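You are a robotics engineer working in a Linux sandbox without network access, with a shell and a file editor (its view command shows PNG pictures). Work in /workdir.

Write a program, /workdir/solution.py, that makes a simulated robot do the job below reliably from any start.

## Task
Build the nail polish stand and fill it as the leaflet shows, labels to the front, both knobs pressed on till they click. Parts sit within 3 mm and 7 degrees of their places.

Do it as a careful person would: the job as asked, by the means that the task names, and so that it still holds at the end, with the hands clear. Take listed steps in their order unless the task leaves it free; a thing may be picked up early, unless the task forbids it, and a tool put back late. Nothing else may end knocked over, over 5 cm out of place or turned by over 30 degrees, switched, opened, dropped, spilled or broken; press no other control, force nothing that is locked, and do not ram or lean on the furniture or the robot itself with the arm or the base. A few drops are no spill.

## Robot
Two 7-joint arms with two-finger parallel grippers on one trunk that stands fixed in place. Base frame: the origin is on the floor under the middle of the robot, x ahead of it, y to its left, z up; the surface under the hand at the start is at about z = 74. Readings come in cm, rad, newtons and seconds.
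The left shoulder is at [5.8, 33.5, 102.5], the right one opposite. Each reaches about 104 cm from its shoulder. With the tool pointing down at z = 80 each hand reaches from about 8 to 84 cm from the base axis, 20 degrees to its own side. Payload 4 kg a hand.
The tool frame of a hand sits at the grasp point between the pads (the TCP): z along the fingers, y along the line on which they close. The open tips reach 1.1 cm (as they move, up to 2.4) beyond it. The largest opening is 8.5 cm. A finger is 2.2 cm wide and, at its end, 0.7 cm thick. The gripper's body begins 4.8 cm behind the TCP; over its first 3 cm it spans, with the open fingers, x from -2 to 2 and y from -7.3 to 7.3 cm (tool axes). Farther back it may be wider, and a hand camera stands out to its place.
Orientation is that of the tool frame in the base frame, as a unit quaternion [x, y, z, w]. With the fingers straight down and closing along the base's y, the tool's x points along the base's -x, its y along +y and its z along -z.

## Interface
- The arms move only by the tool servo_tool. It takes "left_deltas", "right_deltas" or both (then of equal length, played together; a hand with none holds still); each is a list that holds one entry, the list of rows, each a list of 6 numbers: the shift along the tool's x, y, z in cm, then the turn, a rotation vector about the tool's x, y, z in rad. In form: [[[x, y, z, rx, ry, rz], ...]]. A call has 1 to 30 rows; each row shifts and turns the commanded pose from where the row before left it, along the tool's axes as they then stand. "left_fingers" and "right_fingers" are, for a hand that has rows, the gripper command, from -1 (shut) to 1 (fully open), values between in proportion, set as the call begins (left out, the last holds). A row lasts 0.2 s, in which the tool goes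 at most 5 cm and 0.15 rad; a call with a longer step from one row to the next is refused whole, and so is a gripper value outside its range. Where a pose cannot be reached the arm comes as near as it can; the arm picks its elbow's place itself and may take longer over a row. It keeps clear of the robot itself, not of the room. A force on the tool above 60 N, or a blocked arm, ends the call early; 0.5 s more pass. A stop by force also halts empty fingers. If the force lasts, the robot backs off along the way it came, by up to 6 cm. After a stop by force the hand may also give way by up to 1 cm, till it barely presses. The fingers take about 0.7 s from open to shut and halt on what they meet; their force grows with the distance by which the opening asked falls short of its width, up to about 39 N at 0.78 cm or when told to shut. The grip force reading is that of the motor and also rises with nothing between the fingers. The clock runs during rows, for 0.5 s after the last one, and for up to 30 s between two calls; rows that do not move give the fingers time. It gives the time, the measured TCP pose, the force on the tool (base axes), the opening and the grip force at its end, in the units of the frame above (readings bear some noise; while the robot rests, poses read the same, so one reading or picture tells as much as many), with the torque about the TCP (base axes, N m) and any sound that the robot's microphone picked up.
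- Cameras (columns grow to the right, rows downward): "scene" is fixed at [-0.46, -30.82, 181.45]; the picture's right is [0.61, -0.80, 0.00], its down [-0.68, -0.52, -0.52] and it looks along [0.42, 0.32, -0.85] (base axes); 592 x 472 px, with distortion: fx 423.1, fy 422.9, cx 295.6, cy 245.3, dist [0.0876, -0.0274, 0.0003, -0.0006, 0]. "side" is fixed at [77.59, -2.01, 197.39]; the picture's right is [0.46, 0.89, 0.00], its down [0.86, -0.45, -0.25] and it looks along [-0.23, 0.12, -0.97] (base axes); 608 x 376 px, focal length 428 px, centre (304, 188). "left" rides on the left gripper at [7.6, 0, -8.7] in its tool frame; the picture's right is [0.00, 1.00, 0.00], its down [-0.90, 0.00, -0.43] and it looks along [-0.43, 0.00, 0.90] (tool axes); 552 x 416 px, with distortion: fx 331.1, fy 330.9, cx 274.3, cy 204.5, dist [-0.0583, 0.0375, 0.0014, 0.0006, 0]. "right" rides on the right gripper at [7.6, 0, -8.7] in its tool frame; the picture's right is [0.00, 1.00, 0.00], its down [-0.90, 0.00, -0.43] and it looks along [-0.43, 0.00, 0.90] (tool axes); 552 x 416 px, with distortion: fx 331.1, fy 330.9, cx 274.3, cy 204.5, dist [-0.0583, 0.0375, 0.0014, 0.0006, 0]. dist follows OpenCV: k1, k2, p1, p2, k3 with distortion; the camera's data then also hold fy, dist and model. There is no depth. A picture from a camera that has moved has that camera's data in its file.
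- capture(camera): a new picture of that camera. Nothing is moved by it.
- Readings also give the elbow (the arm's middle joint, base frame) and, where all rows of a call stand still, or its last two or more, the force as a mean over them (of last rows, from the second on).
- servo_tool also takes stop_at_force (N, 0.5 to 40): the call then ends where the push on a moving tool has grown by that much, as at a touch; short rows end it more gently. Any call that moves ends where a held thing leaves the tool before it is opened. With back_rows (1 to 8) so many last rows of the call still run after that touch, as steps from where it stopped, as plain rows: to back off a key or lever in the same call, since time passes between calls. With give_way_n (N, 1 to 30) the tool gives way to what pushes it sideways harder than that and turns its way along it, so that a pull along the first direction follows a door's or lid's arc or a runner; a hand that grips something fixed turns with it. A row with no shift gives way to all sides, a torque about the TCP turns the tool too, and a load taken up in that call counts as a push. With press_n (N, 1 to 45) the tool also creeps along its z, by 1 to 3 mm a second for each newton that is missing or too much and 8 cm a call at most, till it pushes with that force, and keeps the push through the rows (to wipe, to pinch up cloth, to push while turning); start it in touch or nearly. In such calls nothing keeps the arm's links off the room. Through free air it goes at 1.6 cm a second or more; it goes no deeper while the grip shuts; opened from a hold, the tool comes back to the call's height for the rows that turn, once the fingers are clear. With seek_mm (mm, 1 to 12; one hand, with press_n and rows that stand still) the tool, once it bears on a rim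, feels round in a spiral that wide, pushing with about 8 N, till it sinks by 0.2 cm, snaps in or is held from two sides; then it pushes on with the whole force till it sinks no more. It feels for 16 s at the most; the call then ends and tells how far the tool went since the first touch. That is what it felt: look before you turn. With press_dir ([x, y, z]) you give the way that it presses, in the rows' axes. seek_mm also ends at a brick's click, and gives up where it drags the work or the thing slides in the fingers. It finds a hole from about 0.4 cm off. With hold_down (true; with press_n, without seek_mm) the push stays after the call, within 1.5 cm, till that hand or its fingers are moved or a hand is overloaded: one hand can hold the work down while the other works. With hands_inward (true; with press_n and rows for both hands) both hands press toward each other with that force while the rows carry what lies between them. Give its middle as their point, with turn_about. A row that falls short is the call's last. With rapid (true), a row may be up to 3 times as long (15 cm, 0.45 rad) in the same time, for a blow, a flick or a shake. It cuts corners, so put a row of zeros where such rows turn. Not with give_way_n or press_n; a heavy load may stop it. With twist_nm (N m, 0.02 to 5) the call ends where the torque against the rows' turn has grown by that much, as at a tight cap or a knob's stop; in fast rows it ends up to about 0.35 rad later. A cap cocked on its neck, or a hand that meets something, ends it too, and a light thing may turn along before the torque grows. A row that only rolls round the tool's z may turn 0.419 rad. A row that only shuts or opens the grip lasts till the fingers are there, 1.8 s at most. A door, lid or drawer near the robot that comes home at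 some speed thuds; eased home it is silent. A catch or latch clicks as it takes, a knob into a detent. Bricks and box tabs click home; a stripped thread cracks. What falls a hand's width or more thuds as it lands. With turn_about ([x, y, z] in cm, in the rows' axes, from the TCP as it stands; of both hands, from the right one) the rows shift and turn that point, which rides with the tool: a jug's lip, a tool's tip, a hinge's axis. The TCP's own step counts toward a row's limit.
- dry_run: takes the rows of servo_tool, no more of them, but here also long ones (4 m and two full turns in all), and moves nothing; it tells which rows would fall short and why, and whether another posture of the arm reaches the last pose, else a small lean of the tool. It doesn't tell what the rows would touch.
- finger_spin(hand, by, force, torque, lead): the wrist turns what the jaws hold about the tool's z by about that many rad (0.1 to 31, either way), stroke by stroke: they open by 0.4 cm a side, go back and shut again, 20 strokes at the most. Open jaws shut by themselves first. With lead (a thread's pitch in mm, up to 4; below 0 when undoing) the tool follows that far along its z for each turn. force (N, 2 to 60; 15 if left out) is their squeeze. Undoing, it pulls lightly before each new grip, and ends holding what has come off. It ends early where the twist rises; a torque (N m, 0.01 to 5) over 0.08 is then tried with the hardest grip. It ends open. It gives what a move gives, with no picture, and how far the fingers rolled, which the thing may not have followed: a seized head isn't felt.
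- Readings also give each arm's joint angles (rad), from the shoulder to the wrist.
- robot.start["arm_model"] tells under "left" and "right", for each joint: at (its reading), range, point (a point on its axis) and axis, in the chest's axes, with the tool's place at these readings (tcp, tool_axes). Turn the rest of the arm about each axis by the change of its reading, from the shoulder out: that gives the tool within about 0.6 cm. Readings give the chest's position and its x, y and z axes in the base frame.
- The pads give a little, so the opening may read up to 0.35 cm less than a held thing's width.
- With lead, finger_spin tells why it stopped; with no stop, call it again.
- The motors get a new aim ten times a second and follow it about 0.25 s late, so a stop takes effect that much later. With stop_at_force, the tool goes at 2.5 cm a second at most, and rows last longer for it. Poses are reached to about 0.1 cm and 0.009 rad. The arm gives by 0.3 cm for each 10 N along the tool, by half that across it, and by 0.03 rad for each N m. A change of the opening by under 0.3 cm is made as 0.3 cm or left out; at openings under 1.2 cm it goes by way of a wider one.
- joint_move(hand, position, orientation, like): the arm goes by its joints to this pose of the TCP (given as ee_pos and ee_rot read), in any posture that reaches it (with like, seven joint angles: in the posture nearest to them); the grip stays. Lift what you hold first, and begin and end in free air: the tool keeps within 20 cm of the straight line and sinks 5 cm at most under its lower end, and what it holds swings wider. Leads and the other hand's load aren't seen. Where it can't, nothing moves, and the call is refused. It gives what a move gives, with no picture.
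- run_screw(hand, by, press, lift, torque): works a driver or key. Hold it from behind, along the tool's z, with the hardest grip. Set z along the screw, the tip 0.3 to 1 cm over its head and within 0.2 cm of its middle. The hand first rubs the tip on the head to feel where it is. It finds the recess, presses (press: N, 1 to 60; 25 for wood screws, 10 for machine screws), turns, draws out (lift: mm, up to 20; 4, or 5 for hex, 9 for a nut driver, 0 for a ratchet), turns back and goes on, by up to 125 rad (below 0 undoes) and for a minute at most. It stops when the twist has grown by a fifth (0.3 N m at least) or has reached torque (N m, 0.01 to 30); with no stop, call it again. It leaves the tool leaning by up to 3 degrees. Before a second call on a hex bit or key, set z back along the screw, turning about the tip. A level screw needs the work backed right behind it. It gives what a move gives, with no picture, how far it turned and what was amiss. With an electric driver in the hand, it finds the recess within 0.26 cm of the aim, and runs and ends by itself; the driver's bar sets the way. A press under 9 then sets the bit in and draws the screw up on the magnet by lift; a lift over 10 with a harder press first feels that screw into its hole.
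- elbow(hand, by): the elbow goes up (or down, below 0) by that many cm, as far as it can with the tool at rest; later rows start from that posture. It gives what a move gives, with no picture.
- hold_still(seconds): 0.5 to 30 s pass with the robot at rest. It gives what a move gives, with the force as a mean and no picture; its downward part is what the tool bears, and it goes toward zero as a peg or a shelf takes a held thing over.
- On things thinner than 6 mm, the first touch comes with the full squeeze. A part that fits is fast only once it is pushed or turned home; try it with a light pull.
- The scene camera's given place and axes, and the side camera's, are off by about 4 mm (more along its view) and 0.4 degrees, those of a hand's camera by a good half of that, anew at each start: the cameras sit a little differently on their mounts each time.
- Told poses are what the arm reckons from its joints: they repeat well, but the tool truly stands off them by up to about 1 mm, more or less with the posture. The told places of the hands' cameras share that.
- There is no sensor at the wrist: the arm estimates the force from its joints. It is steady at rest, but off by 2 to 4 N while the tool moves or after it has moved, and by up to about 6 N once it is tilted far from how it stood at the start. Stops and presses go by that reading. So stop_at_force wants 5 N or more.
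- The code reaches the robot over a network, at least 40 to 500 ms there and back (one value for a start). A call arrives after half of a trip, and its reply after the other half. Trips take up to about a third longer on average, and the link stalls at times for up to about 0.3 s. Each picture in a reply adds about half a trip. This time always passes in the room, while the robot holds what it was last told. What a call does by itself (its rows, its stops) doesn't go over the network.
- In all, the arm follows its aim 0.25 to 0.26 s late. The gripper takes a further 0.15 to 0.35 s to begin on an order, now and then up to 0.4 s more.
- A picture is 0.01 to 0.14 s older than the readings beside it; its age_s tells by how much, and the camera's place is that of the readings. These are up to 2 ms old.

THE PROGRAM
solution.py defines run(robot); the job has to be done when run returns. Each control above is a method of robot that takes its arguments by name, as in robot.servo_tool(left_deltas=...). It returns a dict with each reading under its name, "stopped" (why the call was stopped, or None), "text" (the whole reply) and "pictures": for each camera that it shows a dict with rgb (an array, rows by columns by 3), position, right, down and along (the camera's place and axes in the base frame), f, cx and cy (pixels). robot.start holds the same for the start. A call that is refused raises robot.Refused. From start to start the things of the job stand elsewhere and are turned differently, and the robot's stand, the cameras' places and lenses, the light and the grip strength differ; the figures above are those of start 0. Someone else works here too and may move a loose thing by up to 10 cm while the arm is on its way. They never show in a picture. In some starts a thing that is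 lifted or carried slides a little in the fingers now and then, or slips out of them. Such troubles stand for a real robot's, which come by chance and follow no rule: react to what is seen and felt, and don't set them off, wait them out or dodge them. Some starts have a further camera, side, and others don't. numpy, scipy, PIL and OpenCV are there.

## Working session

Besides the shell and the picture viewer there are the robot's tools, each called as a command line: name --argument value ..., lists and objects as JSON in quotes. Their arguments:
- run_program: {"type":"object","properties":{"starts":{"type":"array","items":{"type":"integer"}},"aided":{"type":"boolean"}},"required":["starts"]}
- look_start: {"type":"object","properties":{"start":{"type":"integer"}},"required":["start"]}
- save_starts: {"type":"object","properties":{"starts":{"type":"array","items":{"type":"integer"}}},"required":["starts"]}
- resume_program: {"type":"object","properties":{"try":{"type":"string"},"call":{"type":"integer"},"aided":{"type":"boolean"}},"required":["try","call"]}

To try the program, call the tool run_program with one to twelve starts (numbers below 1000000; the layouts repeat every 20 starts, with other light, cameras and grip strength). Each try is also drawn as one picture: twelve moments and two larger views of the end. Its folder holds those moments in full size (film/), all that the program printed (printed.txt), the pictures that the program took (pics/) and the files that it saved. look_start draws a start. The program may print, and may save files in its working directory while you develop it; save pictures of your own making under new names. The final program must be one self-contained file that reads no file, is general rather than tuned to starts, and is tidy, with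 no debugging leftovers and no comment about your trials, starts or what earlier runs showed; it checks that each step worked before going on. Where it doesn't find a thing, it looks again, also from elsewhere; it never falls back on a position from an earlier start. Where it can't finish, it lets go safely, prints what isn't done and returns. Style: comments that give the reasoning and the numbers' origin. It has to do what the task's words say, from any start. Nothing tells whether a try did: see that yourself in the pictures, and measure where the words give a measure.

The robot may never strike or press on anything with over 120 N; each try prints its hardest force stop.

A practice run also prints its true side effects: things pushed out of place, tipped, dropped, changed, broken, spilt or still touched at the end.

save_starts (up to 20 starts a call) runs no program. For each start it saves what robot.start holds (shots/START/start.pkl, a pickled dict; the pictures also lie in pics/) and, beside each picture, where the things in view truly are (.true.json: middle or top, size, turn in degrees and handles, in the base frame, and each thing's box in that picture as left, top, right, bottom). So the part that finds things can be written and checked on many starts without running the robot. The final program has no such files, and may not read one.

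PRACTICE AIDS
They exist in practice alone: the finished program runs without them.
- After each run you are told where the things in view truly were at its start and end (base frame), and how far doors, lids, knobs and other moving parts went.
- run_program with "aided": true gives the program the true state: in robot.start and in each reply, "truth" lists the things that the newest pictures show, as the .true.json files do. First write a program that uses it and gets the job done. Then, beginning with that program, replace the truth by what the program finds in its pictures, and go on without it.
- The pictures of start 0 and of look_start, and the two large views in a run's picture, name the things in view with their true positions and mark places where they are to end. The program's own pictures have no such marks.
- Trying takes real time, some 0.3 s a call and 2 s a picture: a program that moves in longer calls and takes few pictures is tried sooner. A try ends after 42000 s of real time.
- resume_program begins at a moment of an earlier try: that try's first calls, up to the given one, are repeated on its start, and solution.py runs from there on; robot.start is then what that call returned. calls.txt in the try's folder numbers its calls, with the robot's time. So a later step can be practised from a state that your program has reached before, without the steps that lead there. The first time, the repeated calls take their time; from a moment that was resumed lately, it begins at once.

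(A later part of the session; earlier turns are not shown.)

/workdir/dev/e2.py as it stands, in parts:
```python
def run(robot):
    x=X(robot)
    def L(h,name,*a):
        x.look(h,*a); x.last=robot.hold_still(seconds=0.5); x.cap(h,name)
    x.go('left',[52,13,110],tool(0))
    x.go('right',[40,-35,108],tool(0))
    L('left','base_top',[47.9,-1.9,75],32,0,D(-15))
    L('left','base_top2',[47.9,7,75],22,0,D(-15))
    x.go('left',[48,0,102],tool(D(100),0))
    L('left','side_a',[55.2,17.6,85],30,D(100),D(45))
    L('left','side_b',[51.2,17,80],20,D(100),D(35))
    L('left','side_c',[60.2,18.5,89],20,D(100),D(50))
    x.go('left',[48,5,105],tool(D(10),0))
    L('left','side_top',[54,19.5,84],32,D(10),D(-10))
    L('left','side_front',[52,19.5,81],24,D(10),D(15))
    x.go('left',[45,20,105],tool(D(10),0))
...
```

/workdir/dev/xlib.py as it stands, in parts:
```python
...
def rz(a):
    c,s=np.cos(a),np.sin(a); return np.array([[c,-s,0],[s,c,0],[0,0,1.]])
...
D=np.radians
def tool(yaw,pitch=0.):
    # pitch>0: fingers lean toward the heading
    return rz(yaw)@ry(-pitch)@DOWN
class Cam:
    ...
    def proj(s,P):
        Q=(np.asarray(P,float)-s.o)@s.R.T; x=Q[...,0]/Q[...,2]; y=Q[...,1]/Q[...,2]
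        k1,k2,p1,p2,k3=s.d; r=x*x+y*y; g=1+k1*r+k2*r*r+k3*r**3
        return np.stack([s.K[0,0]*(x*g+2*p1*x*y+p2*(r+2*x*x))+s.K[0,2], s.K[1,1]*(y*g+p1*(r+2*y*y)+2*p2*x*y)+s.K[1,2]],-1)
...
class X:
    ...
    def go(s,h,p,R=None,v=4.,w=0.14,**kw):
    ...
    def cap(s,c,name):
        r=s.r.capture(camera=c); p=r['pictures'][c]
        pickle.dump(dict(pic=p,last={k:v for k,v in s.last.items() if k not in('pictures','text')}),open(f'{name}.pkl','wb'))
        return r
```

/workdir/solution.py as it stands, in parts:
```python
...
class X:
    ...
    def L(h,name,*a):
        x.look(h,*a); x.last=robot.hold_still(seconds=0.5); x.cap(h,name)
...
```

View /workdir/tmp/a.png

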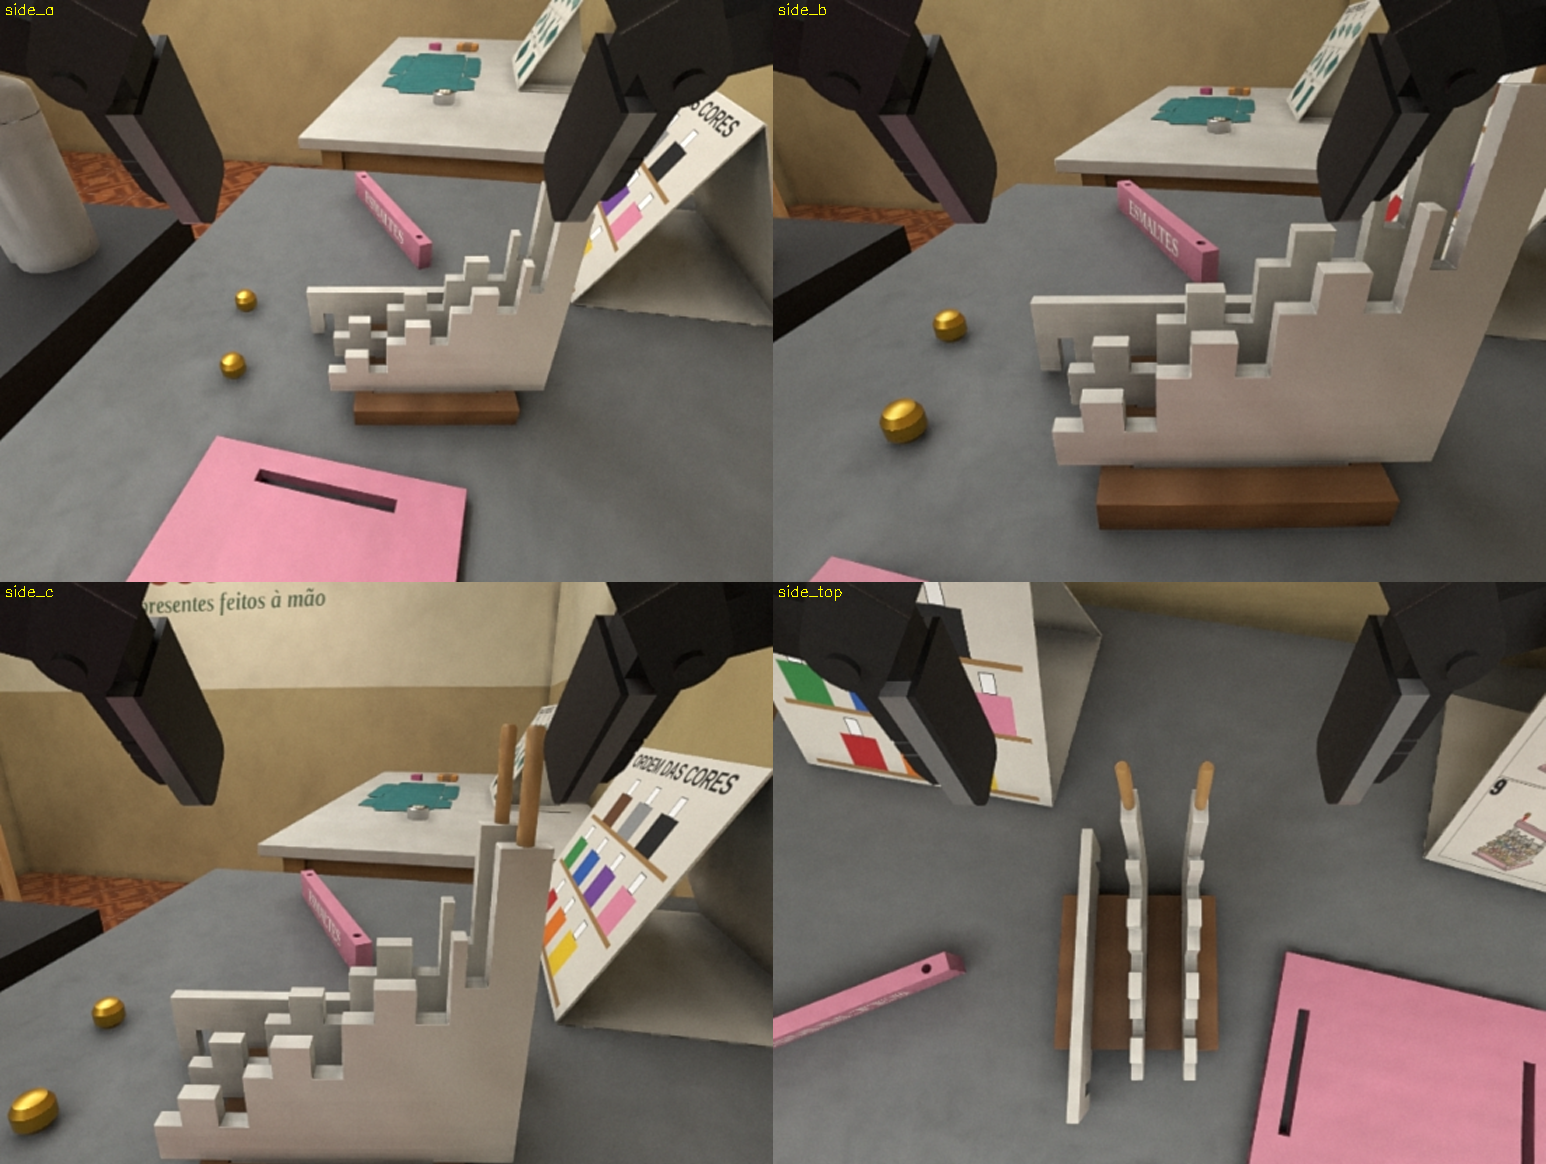

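View /workdir/tmp/b.png

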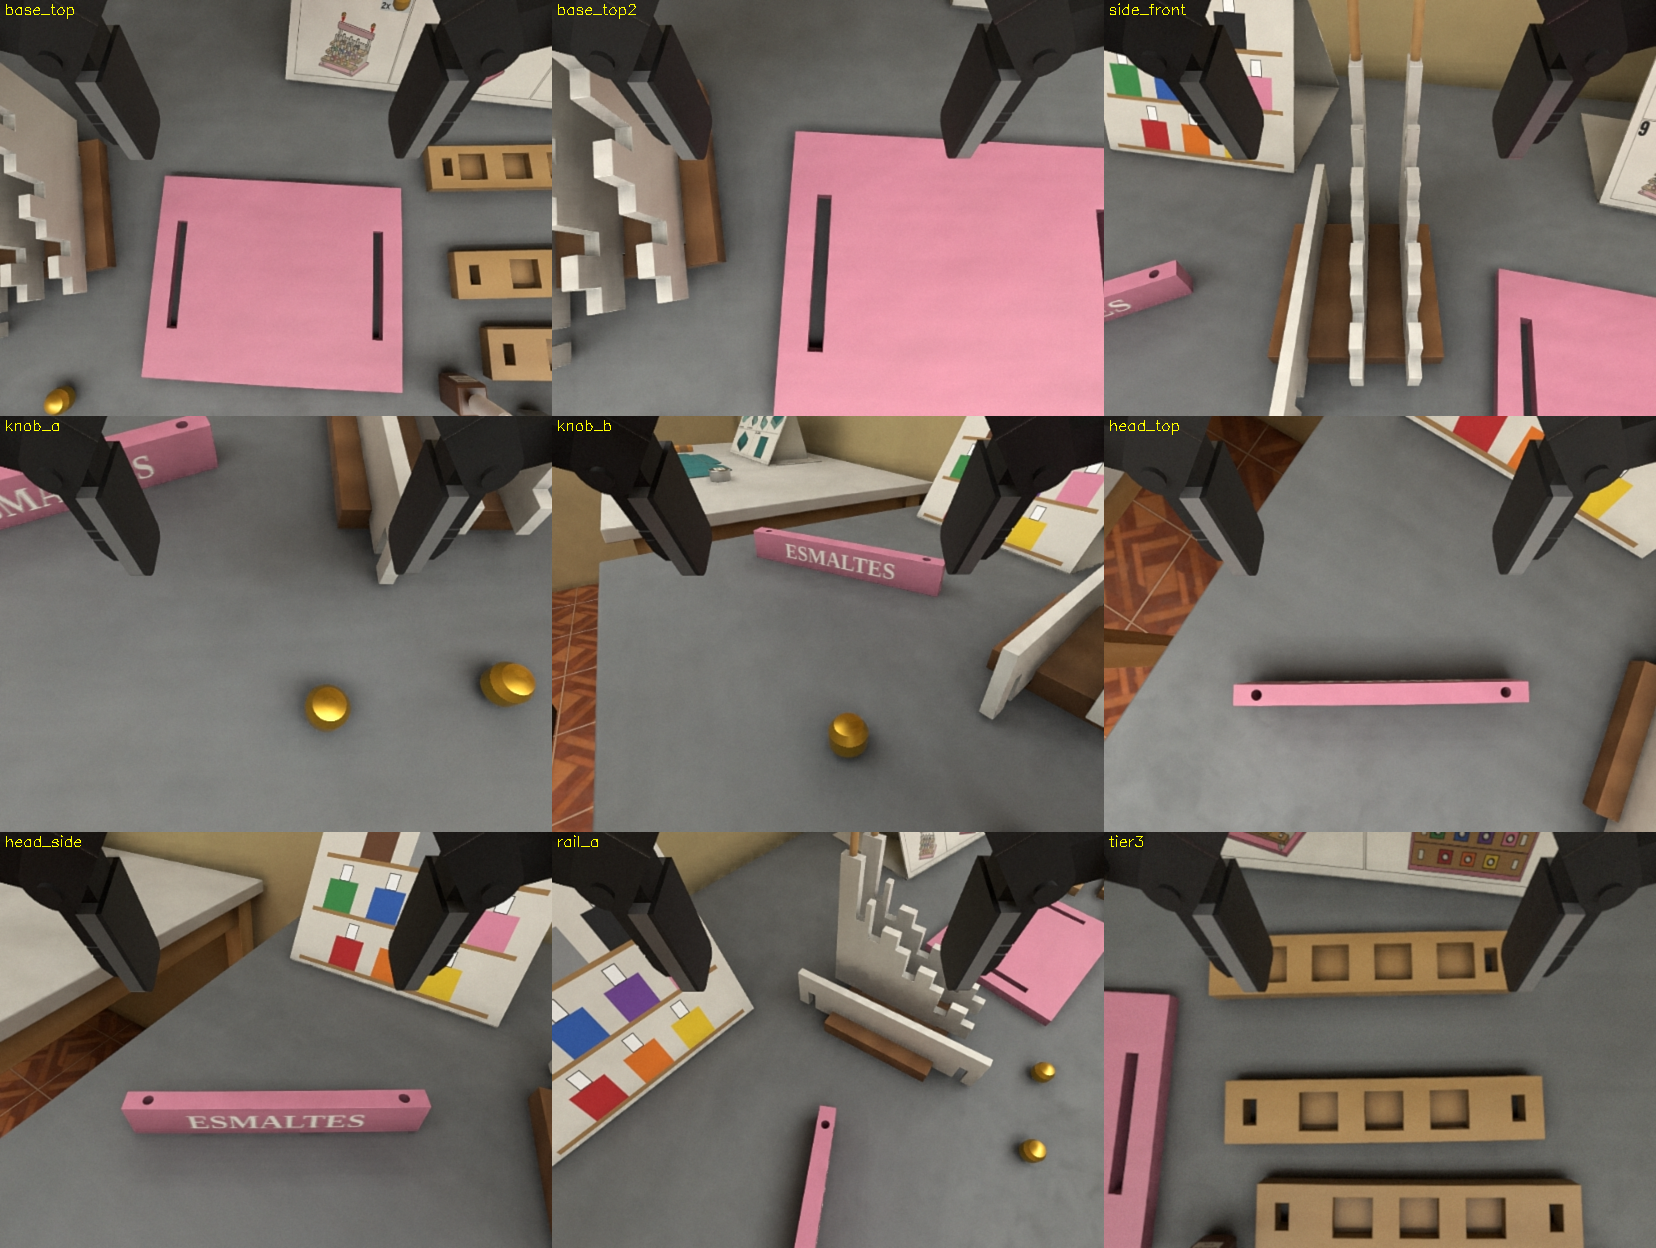

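View /workdir/tmp/c.png

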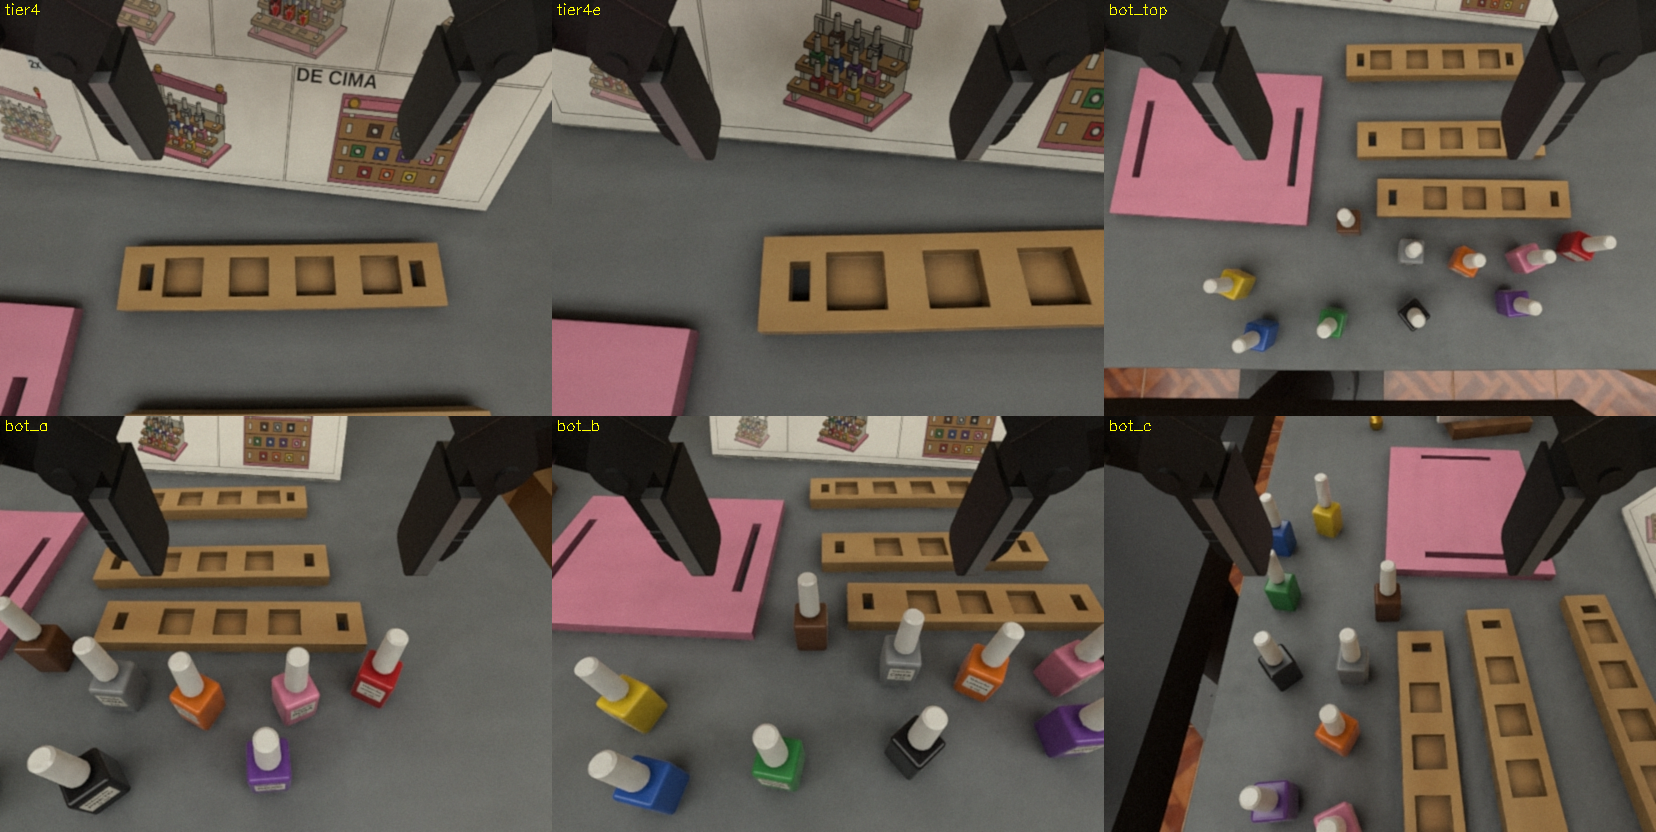

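```bash
cd /workdir; cat > dev/rect.py <<'E'
import sys; sys.path.insert(0,'/workdir/dev')
from xlib import *
def load(f): return Cam(pickle.load(open(f,'rb'))['pic'])
def rect(c,o,u,v,ur,vr,s=50,grid=True):
    U,V=np.meshgrid(np.arange(ur[0]*s,ur[1]*s)/s,np.arange(vr[1]*s,vr[0]*s,-1)/s)
    P=np.array(o)+U[...,None]*np.array(u)+V[...,None]*np.array(v)
    m=c.proj(P).astype(np.float32); im=cv2.remap(np.ascontiguousarray(c.rgb[:,:,::-1]),m[...,0],m[...,1],cv2.INTER_CUBIC)
    if grid:
        for a in range(int(np.ceil(ur[0])),int(np.ceil(ur[1]))):
            for b in range(int(np.floor(vr[0]))+1,int(vr[1])+1):
                cv2.drawMarker(im,(int((a-ur[0])*s),int((vr[1]-b)*s)),(255,255,0),cv2.MARKER_CROSS,5)
            cv2.putText(im,str(a),(int((a-ur[0])*s),12),0,.4,(0,255,255))
        for b in range(int(np.floor(vr[0]))+1,int(vr[1])+1): cv2.putText(im,str(b),(0,int((vr[1]-b)*s)),0,.4,(0,255,255))
    return im
def edges(c,a,b,w=None,thr=4):
    "positions (cm from a) of colour edges along a->b"
    from scipy.ndimage import map_coordinates,gaussian_filter1d
    a=np.array(a,float);b=np.array(b,float);L=np.linalg.norm(b-a);t=np.arange(0,L,0.005)
    acc=0
    for k in ([0] if w is None else np.linspace(-1,1,9)):
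        m=c.proj(a+t[:,None]*(b-a)/L+(0 if w is None else k*np.array(w)))
        acc=acc+np.stack([map_coordinates(c.rgb[...,i].astype(float),m.T[::-1],order=3) for i in range(3)],1)
    acc/=1 if w is None else 9
    g=np.linalg.norm(gaussian_filter1d(acc,4,axis=0,order=1),axis=1)*10
    return [(t[i],g[i]) for i in range(1,len(t)-1) if g[i]>thr and g[i]>=g[max(0,i-15):i+15].max()]
E
cat > tmp/m1.py <<'E'
import sys; sys.path.insert(0,'/workdir/dev')
from rect import *
R='runs/003_start4/'
A=rz(D(-80)); o=np.array([55.2,17.6,74.7])+A[:,0]*.45
a=rect(load(R+'side_b.pkl'),o,A[:,1],A[:,2],(-10,10),(-1,23),40)
b=rect(load(R+'side_c.pkl'),o,A[:,1],A[:,2],(-10,10),(-1,23),40)
cv2.imwrite('tmp/a.png',np.hstack([a,b]))
def show(n,c,o,u,L,w,thr=4): print(n,[f'{t-L:.2f}({g:.0f})' for t,g in edges(c,o-u*L,o+u*L,w,thr)])
A=rz(D(-93)); o=np.array([47.9,-1.9,75.2])
for f in('base_top','base_top2'):
    c=load(R+f+'.pkl'); show('base x',c,o,A[:,0],13,A[:,1]); show('y+',c,o+9.6*A[:,0],A[:,1],11,A[:,0]*.2); show('y-',c,o-9.6*A[:,0],A[:,1],11,A[:,0]*.2)
A=rz(D(-89))
for f,o in(('tier3',[48.3,-30.2,75.4]),('tier4',[59,-28.6,75.4]),('tier4e',[59,-28.6,75.4])):
    o=np.array(o); c=load(R+f+'.pkl'); show(f+' x',c,o,A[:,0],12,A[:,1]*.5); show('y+',c,o+9.6*A[:,0],A[:,1],3,A[:,0]*.2); show('y-',c,o-9.6*A[:,0],A[:,1],3,A[:,0]*.2); show('well',c,o-(4.6 if f=='tier3' else 6.9)*A[:,0],A[:,1],3,A[:,0]*.7)
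A=rz(D(-58)); o=np.array([46,46.9,77.4]); c=load(R+'head_top.pkl'); show('head',c,o,A[:,0],12,A[:,1]*.05); show('y',c,o+9.6*A[:,0],A[:,1],2,A[:,0]*.05)
A=rz(D(10)); o=np.array([53.6,26,74.5])+A[:,1]*.45
a=rect(load(R+'rail_a.pkl'),o,A[:,0],A[:,2],(-12,12),(-1,6),50)
A=rz(D(91)); b=rect(load(R+'bot_b.pkl'),np.array([37.9,-18.2,74])+A[:,1]*1.3,A[:,0],A[:,2],(-3,3),(-1,10),50)
c=rect(load(R+'bot_b.pkl'),np.array([37.9,-18.2,74]),A[:,0],A[:,2],(-3,3),(-1,10),50)
A=rz(D(-119)); d=rect(load(R+'bot_a.pkl'),np.array([35.2,-43.9,74])-A[:,1]*1.3,A[:,0],A[:,2],(-3,3),(-1,10),50)
e=rect(load(R+'bot_b.pkl'),np.array([33.6,-31.1,74])-A[:,1]*1.3,A[:,0],A[:,2],(-3,3),(-1,10),50)
cv2.imwrite('tmp/b.png',np.vstack([a,np.hstack([b,c,d,e])]))
E
python3 tmp/m1.py
```

```text
base x ['-11.78(45)', '-9.97(61)', '-9.62(7)', '-9.00(67)', '9.09(85)', '9.71(8)', '10.05(61)', '11.86(44)']
y+ ['-10.00(5)', '-9.56(41)', '-5.12(73)', '-4.88(14)', '-4.54(6)', '-4.35(5)', '5.04(44)', '9.48(55)', '9.90(10)']
y- ['-9.52(43)', '-5.06(69)', '-4.68(4)', '-4.44(5)', '5.00(40)', '9.48(49)', '10.00(15)']
base x ['-12.41(4)', '-12.26(4)', '-11.81(76)', '-10.00(92)', '-9.03(101)', '9.06(123)']
y+ ['2.96(10)', '3.48(11)', '3.98(11)', '4.50(12)', '4.87(11)', '5.01(50)', '5.51(36)', '6.00(34)', '6.51(34)', '7.02(35)', '9.50(68)', '9.96(7)']
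y- ['-8.79(319)', '-5.06(133)', '-4.79(29)', '-4.48(12)', '-4.34(9)', '4.79(24)', '5.03(70)', '9.51(83)', '9.88(6)', '10.18(6)']
tier3 x ['-10.87(30)', '-9.56(51)', '-9.00(5)', '-8.61(57)', '-5.56(45)', '-5.33(16)', '-5.06(7)', '-4.85(4)', '-3.19(5)', '-2.97(5)', '-2.81(30)', '-0.97(38)', '-0.59(6)', '-0.37(4)', '1.20(5)', '1.39(6)', '1.80(40)', '3.66(26)', '3.97(5)', '5.59(5)', '5.91(8)', '6.20(12)', '6.43(43)', '9.50(56)', '9.93(9)', '10.46(51)', '11.79(31)']
y+ ['-2.41(35)', '-1.12(44)', '-0.91(11)', '0.74(39)', '2.09(52)', '2.34(7)', '2.63(14)']
y- ['-2.31(34)', '-1.03(23)', '0.83(23)', '2.16(51)', '2.73(14)']
well ['-2.33(34)', '-1.47(56)', '-1.26(9)', '-0.98(25)', '-0.69(4)', '1.26(24)', '2.14(58)', '2.60(11)']
tier4 x ['-10.87(30)', '-9.56(46)', '-9.02(4)', '-8.62(52)', '-7.86(40)', '-7.59(12)', '-7.30(5)', '-7.12(4)', '-5.12(26)', '-3.29(39)', '-3.12(11)', '-2.82(5)', '-1.11(5)', '-0.84(6)', '-0.52(36)', '1.31(32)', '1.85(5)', '3.58(6)', '3.89(7)', '4.08(40)', '5.93(23)', '6.13(4)', '6.41(4)', '8.03(7)', '8.39(11)', '8.70(40)', '9.47(52)', '9.84(6)', '10.43(44)', '11.75(29)']
y+ ['-2.37(27)', '-1.05(50)', '-0.54(6)', '0.53(11)', '0.77(31)', '2.08(41)', '2.46(15)']
y- ['-2.40(21)', '-1.04(22)', '0.79(17)', '2.09(43)', '2.29(7)', '2.46(7)', '2.83(6)']
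well ['-2.37(30)', '-1.49(53)', '-1.15(19)', '-0.82(5)', '0.66(5)', '1.24(31)', '2.11(48)', '2.59(13)', '2.79(5)']
tier4e x ['-11.24(4)', '-10.96(46)', '-9.65(61)', '-9.48(17)', '-8.70(63)', '-7.96(53)', '-7.51(6)', '-5.88(5)', '-5.59(6)', '-5.38(7)', '-5.19(50)', '-3.34(35)', '-3.15(4)', '-1.64(4)', '-1.42(6)', '-1.30(6)', '-1.15(5)', '-0.92(14)', '-0.74(5)', '-0.56(50)', '1.29(25)', '1.54(4)', '2.89(4)', '3.10(8)', '3.25(8)', '3.51(15)', '3.77(5)', '4.08(46)', '5.04(26)', '5.13(26)', '5.27(27)']
y+ []
y- ['-2.69(4)', '-2.44(17)', '-2.31(30)', '-1.02(50)', '0.83(34)', '2.12(53)', '2.36(14)', '2.62(6)', '2.79(5)']
well ['-2.44(23)', '-2.31(29)', '-1.47(89)', '-1.22(22)', '-1.03(8)', '-0.90(7)', '0.56(4)', '1.04(15)', '1.28(42)', '2.12(58)', '2.34(9)', '2.61(6)', '2.74(5)']
head ['-11.35(42)', '-9.95(88)', '-9.62(6)', '-9.19(92)', '4.81(4)', '5.33(4)', '9.11(93)', '9.59(16)', '9.88(72)', '11.29(46)']
y ['-1.06(4)', '-0.75(44)', '-0.34(79)', '0.43(81)', '0.83(83)', '1.06(31)', '1.43(5)', '1.61(5)']
```

View /workdir/tmp/a.png

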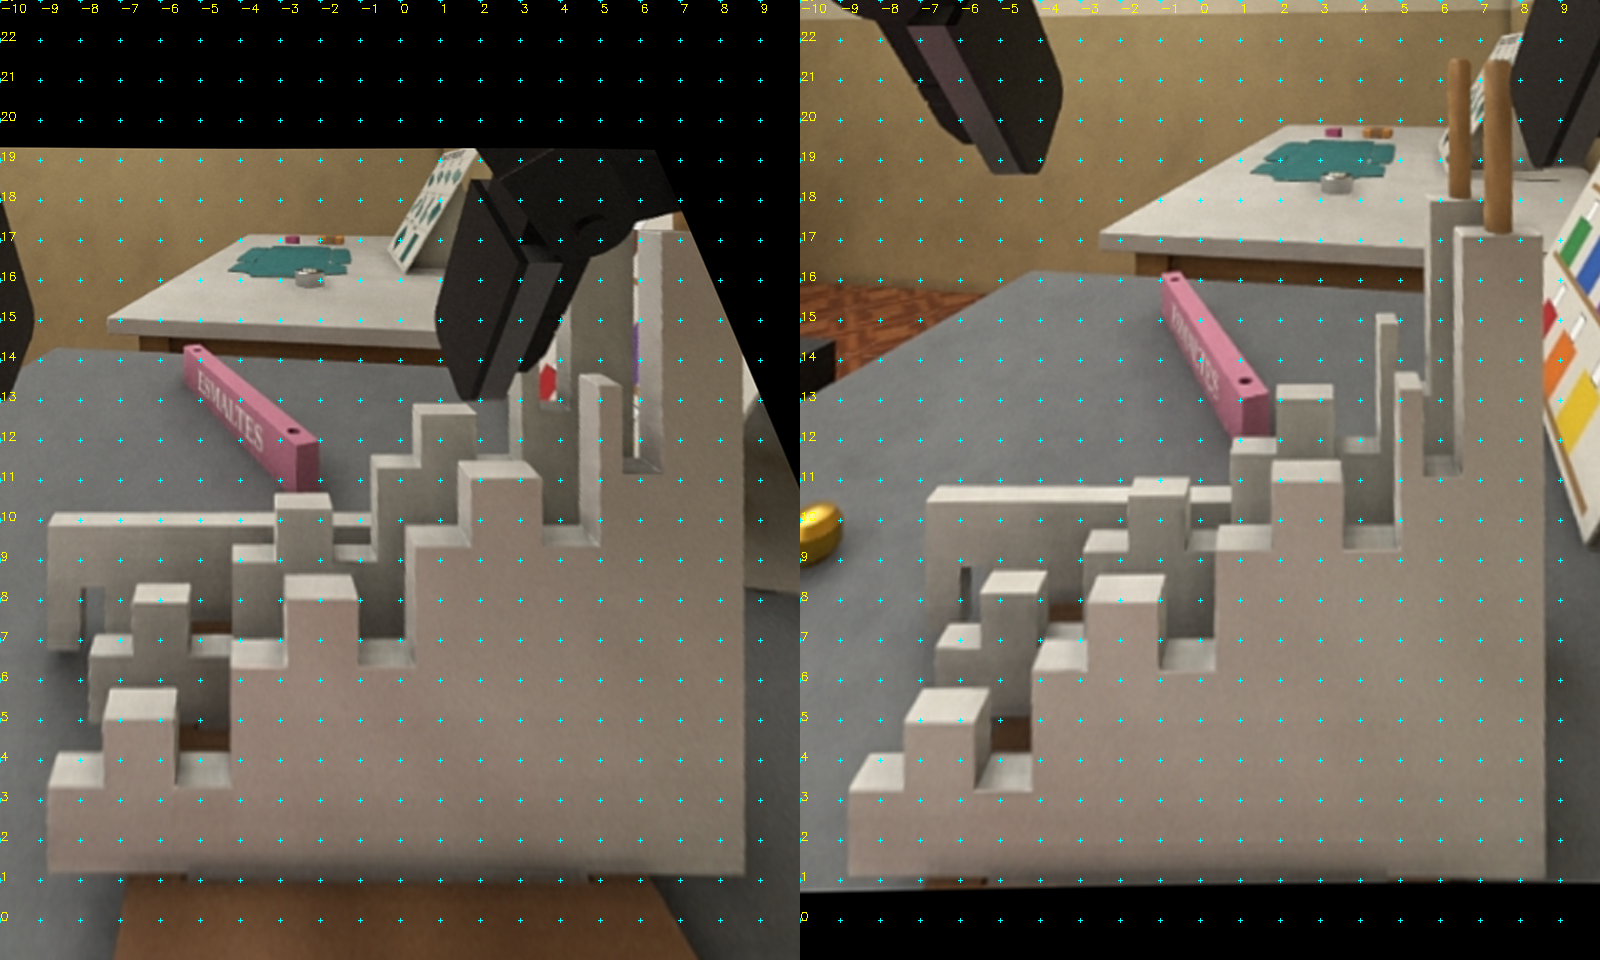

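View /workdir/tmp/b.png

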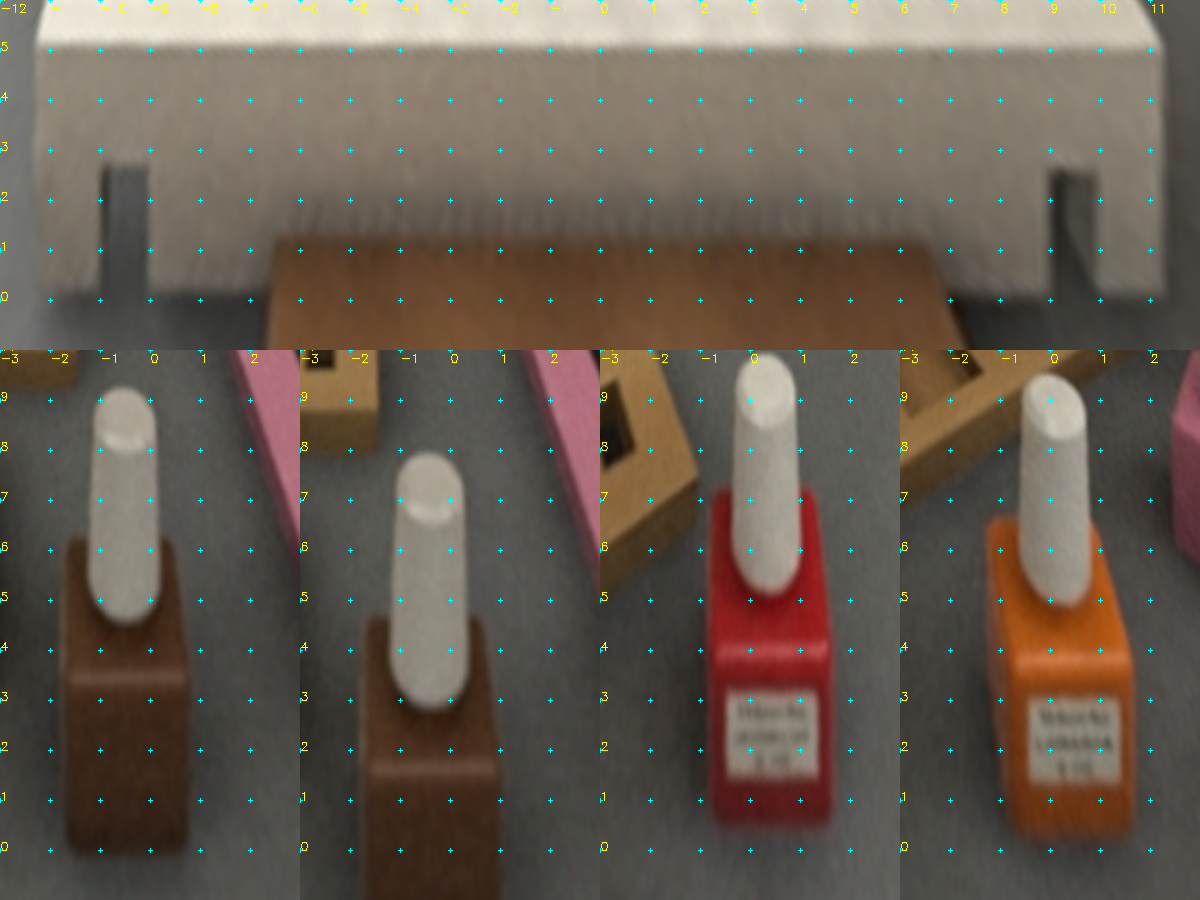

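```bash
cd /workdir
cat > dev/e3.py <<'E'
def run(robot):
    x=X(robot)
    x.go('left',[52,13,110],tool(0))
    x.go('right',[40,-35,108],tool(0))
    x.go('left',[48,0,100],tool(0))
    h='left'
    def S(rows,tag,**kw):
        x.last=robot.servo_tool(left_deltas=[rows],**kw); L=x.last
        print(tag,L['left_ee_pos'],L['left_ee_rot'],L['left_force'],L.get('left_mean force'),L['left_moment'],L['left_grip_width'],L['left_grasp_force'],L['clock'],L['stopped'])
    Z=[0.]*6
    x.go('left',[48,0,88],tool(0))
    for i in range(3): S([Z]*2,'zero')
    for ax in range(3):
        for sg in (1,-1):
            for i in range(4):
                r=list(Z); r[ax]=0.03*sg; S([r,Z,Z],f'ax{ax} {sg}')
    for ax in (4,5):
        for sg in (1,-1):
            for i in range(4):
                r=list(Z); r[ax]=0.002*sg; S([r,Z,Z],f'ax{ax} {sg}')
                if ax==5: p=robot.capture(camera='left')['pictures']['left']; print('    ',p['position'],p['right'],p['down'],x.last['left_joint angles'])
    for g in (0.5,0.05,-0.35,-0.65,-0.8,-1):
        S([Z],f'grip{g}',left_fingers=g); x.cap('left',f'grip{g}')
    print(robot.dry_run(left_deltas=[[[0,0,0,0,0,1.],[0,0,0,0,0,1.]]]))
    print(robot.dry_run(left_deltas=[[[0,0,0,0,0,-1.],[0,0,0,0,0,-1.]]]))
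    x.go('left',[48,0,78.5],tool(0))
    for i in range(14): S([[0,0,.1,0,0,0],Z,Z],'down')
    x.go('left',[48,0,78.5],tool(0))
    S([[0,0,.1,0,0,0]]*20,'touch',stop_at_force=6); print(x.last['text'])
    S([Z]*3,'zero')
    x.go('left',[48,0,90],tool(0))
    x.go('right',[42,-25,92],tool(0))
    x.go('right',[42,-25,92],tool(D(-135)),w=.4)
    x.go('right',[42,-25,92],tool(D(-270)),w=.4)
    x.go('right',[46,-17,92],tool(D(90),D(55)))
    x.go('left',[48,0,80],tool(0))
    print(x.last['text'])
    x.last=robot.hold_still(seconds=.5); x.cap('right','hand_a')
    x.go('left',[48,0,80],tool(D(90)))
    for g in (-1,-0.3,1):
        S([Z,Z],f'grip{g}',left_fingers=g); x.last=robot.hold_still(seconds=1);x.cap('right',f'hand_b{g}')
E
cat dev/xlib.py dev/e3.py > solution.py
```

```text
(no output)
```

run_program --starts '[4]'

```text
start 4: the program ran to its end; ended at 110 s after 105 calls; force stops 0; side effects: none; picture: runs/004_start4/film.png
truly, at the start (base frame, cm): stand base middle [47.9, -1.9, 74.6], turned -93.0 degrees; stepped side middle [55.2, 17.6, 85.4], turned -80.0 degrees; stepped side middle [54.5, 21.6, 85.4], turned -80.0 degrees; back rail middle [53.6, 26.0, 77.0], turned 10.0 degrees; header sign middle [46.0, 46.9, 75.7], turned -58.0 degrees; three-well tier middle [40.9, -32.6, 74.7], turned -90.0 degrees; sealed polish middle [35.2, -43.9, 77.8], turned -119.0 degrees; sealed polish middle [33.6, -31.1, 77.8], turned -119.0 degrees; sealed polish middle [31.0, -5.7, 77.8], turned -113.0 degrees; four-well tier middle [59.0, -28.6, 74.7], turned -89.0 degrees; sealed polish middle [27.1, -16.6, 77.8], turned -100.0 degrees; sealed polish middle [25.7, -8.8, 77.8], turned -102.0 degrees; sealed polish middle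 [29.1, -36.1, 77.8], turned -86.0 degrees; sealed polish middle [33.9, -37.8, 77.8], turned -67.0 degrees; three-well tier middle [48.3, -30.2, 74.7], turned -89.0 degrees; sealed polish middle [37.9, -18.2, 77.8], turned 91.0 degrees
truly, at the end (base frame, cm): stand base middle [47.9, -1.9, 74.6], turned -93.0 degrees; stepped side middle [55.2, 17.6, 85.4], turned -80.0 degrees; stepped side middle [54.5, 21.6, 85.4], turned -80.0 degrees; back rail middle [53.6, 26.0, 77.0], turned 10.0 degrees; header sign middle [46.0, 46.9, 75.7], turned -58.0 degrees; three-well tier middle [40.9, -32.6, 74.7], turned -90.0 degrees; sealed polish middle [35.2, -43.9, 77.8], turned -119.0 degrees; sealed polish middle [33.6, -31.1, 77.8], turned -119.0 degrees; sealed polish middle [31.0, -5.7, 77.8], turned -113.0 degrees; four-well tier middle [59.0, -28.6, 74.7], turned -89.0 degrees; sealed polish middle [27.1, -16.6, 77.8], turned -100.0 degrees; sealed polish middle [25.7, -8.8, 77.8], turned -102.0 degrees; sealed polish middle [29.1, -36.1, 77.8], turned -86.0 degrees; sealed polish middle [33.9, -37.8, 77.8], turned -67.0 degrees; three-well tier middle [48.3, -30.2, 74.7], turned -89.0 degrees; sealed polish middle [37.9, -18.2, 77.8], turned 91.0 degrees
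ight_grip_width: 8.52
right_grasp_force: 0.1
right_joint angles: [-0.908, 0.159, -0.977, 1.651, 0.133, 1.401, 3.056]
right_elbow: [9.09, -38.4, 144.12]
left joints allow a turn about the tool's z of: [1.396, -6.283]
chest position: [0.01, -0.0, 102.48]
chest axes: [[1.0, 0.0, 0.0], [0.0, 1.0, 0.0], [0.0, 0.0, 1.0]]
stopped in row 9 (left hand): the force on the tool changed by as much as was asked; the commanded pose now lies on the row's line, as far along as the tool got
zero [48.04, 0.0, 77.57] [0.0, 1.0, -0.002, -0.002] [0.0, -1.2, 2.7] [-0.17, -1.44, 2.79] [0.22, -0.02, -0.1] 0.0 22.8 85.8 None
left go [48.  0. 90.] err [-0.08 -0.03  0.08] [ 0.11 -0.11  0.  ] F [-0.8, -0.8, 0.1] t 87.4 pics []
right go [ 42. -25.  92.] err [-0.03  0.07  0.04] [0.   0.11 0.  ] F [0.5, -2.3, 3.2] t 89.1 pics []
right go [ 42. -25.  92.] err [ 0.01 -0.04 -0.01] [ 0.15 -0.06  0.03] F [0.3, -2.0, 1.2] t 91.3 pics []
right go [ 42. -25.  92.] err [ 0.06 -0.01  0.  ] [-0.4  -0.08 -0.4 ] F [0.6, -1.6, 2.0] t 93.7 pics []
right go [ 46. -17.  92.] err [-0.02  0.03  0.08] [ 0.45 -0.15  0.29] F [1.0, -0.7, 0.7] t 95.7 pics []
left go [48.  0. 80.] err [-0.04  0.02 -0.06] [ 0.23 -0.11  0.  ] F [-0.6, -2.3, 1.2] t 97.0 pics []
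clock: 97.0
left_ee_pos: [47.96, 0.02, 79.94]
left_ee_rot: [0.0, 1.0, 0.002, 0.001]
left_force: [-0.6, -2.3, 1.2]
left_moment: [0.16, 0.03, -0.23]
left_grip_width: 0.0
left_grasp_force: 25.7
left_joint angles: [0.398, 0.859, -0.473, 1.496, 0.459, 0.902, 2.122]
left_elbow: [35.4, 21.3, 130.2]
right_ee_pos: [45.95, -16.98, 92.0]
right_ee_rot: [0.628, -0.625, -0.328, -0.328]
right_force: [1.1, -0.3, 1.3]
right_moment: [-0.29, -0.08, -0.03]
right_grip_width: 8.52
right_grasp_force: 0.2
right_joint angles: [0.412, 0.843, 1.0, 1.99, -1.321, 1.78, -0.339]
right_elbow: [35.41, -21.1, 130.09]
left joints allow a turn about the tool's z of: [1.396, -6.283]
chest position: [0.01, -0.0, 102.48]
chest axes: [[1.0, 0.0, 0.0], [0.0, 1.0, 0.0], [0.0, 0.0, 1.0]]
left go [48.  0. 80.] err [ 0.07  0.06 -0.02] [-0.16  0.    0.16] F [-1.2, -0.7, -0.4] t 101.1 pics []
grip-1 [48.06, 0.04, 79.99] [0.707, -0.707, 0.001, 0.001] [-1.4, -0.3, -0.3] [-1.24, -0.4, -0.26] [-0.03, -0.33, -0.06] 0.0 25.4 102.0 None
grip-0.3 [48.06, 0.04, 79.99] [0.707, -0.707, 0.001, 0.001] [-1.4, -0.3, -0.2] [-1.24, -0.4, -0.3] [-0.02, -0.34, -0.07] 3.0 0.1 105.0 None
grip1 [48.06, 0.04, 79.99] [0.707, -0.707, 0.001, 0.001] [-1.2, -0.6, -0.1] [-1.27, -0.41, -0.31] [0.01, -0.32, -0.07] 8.48 0.0 108.4 None
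```

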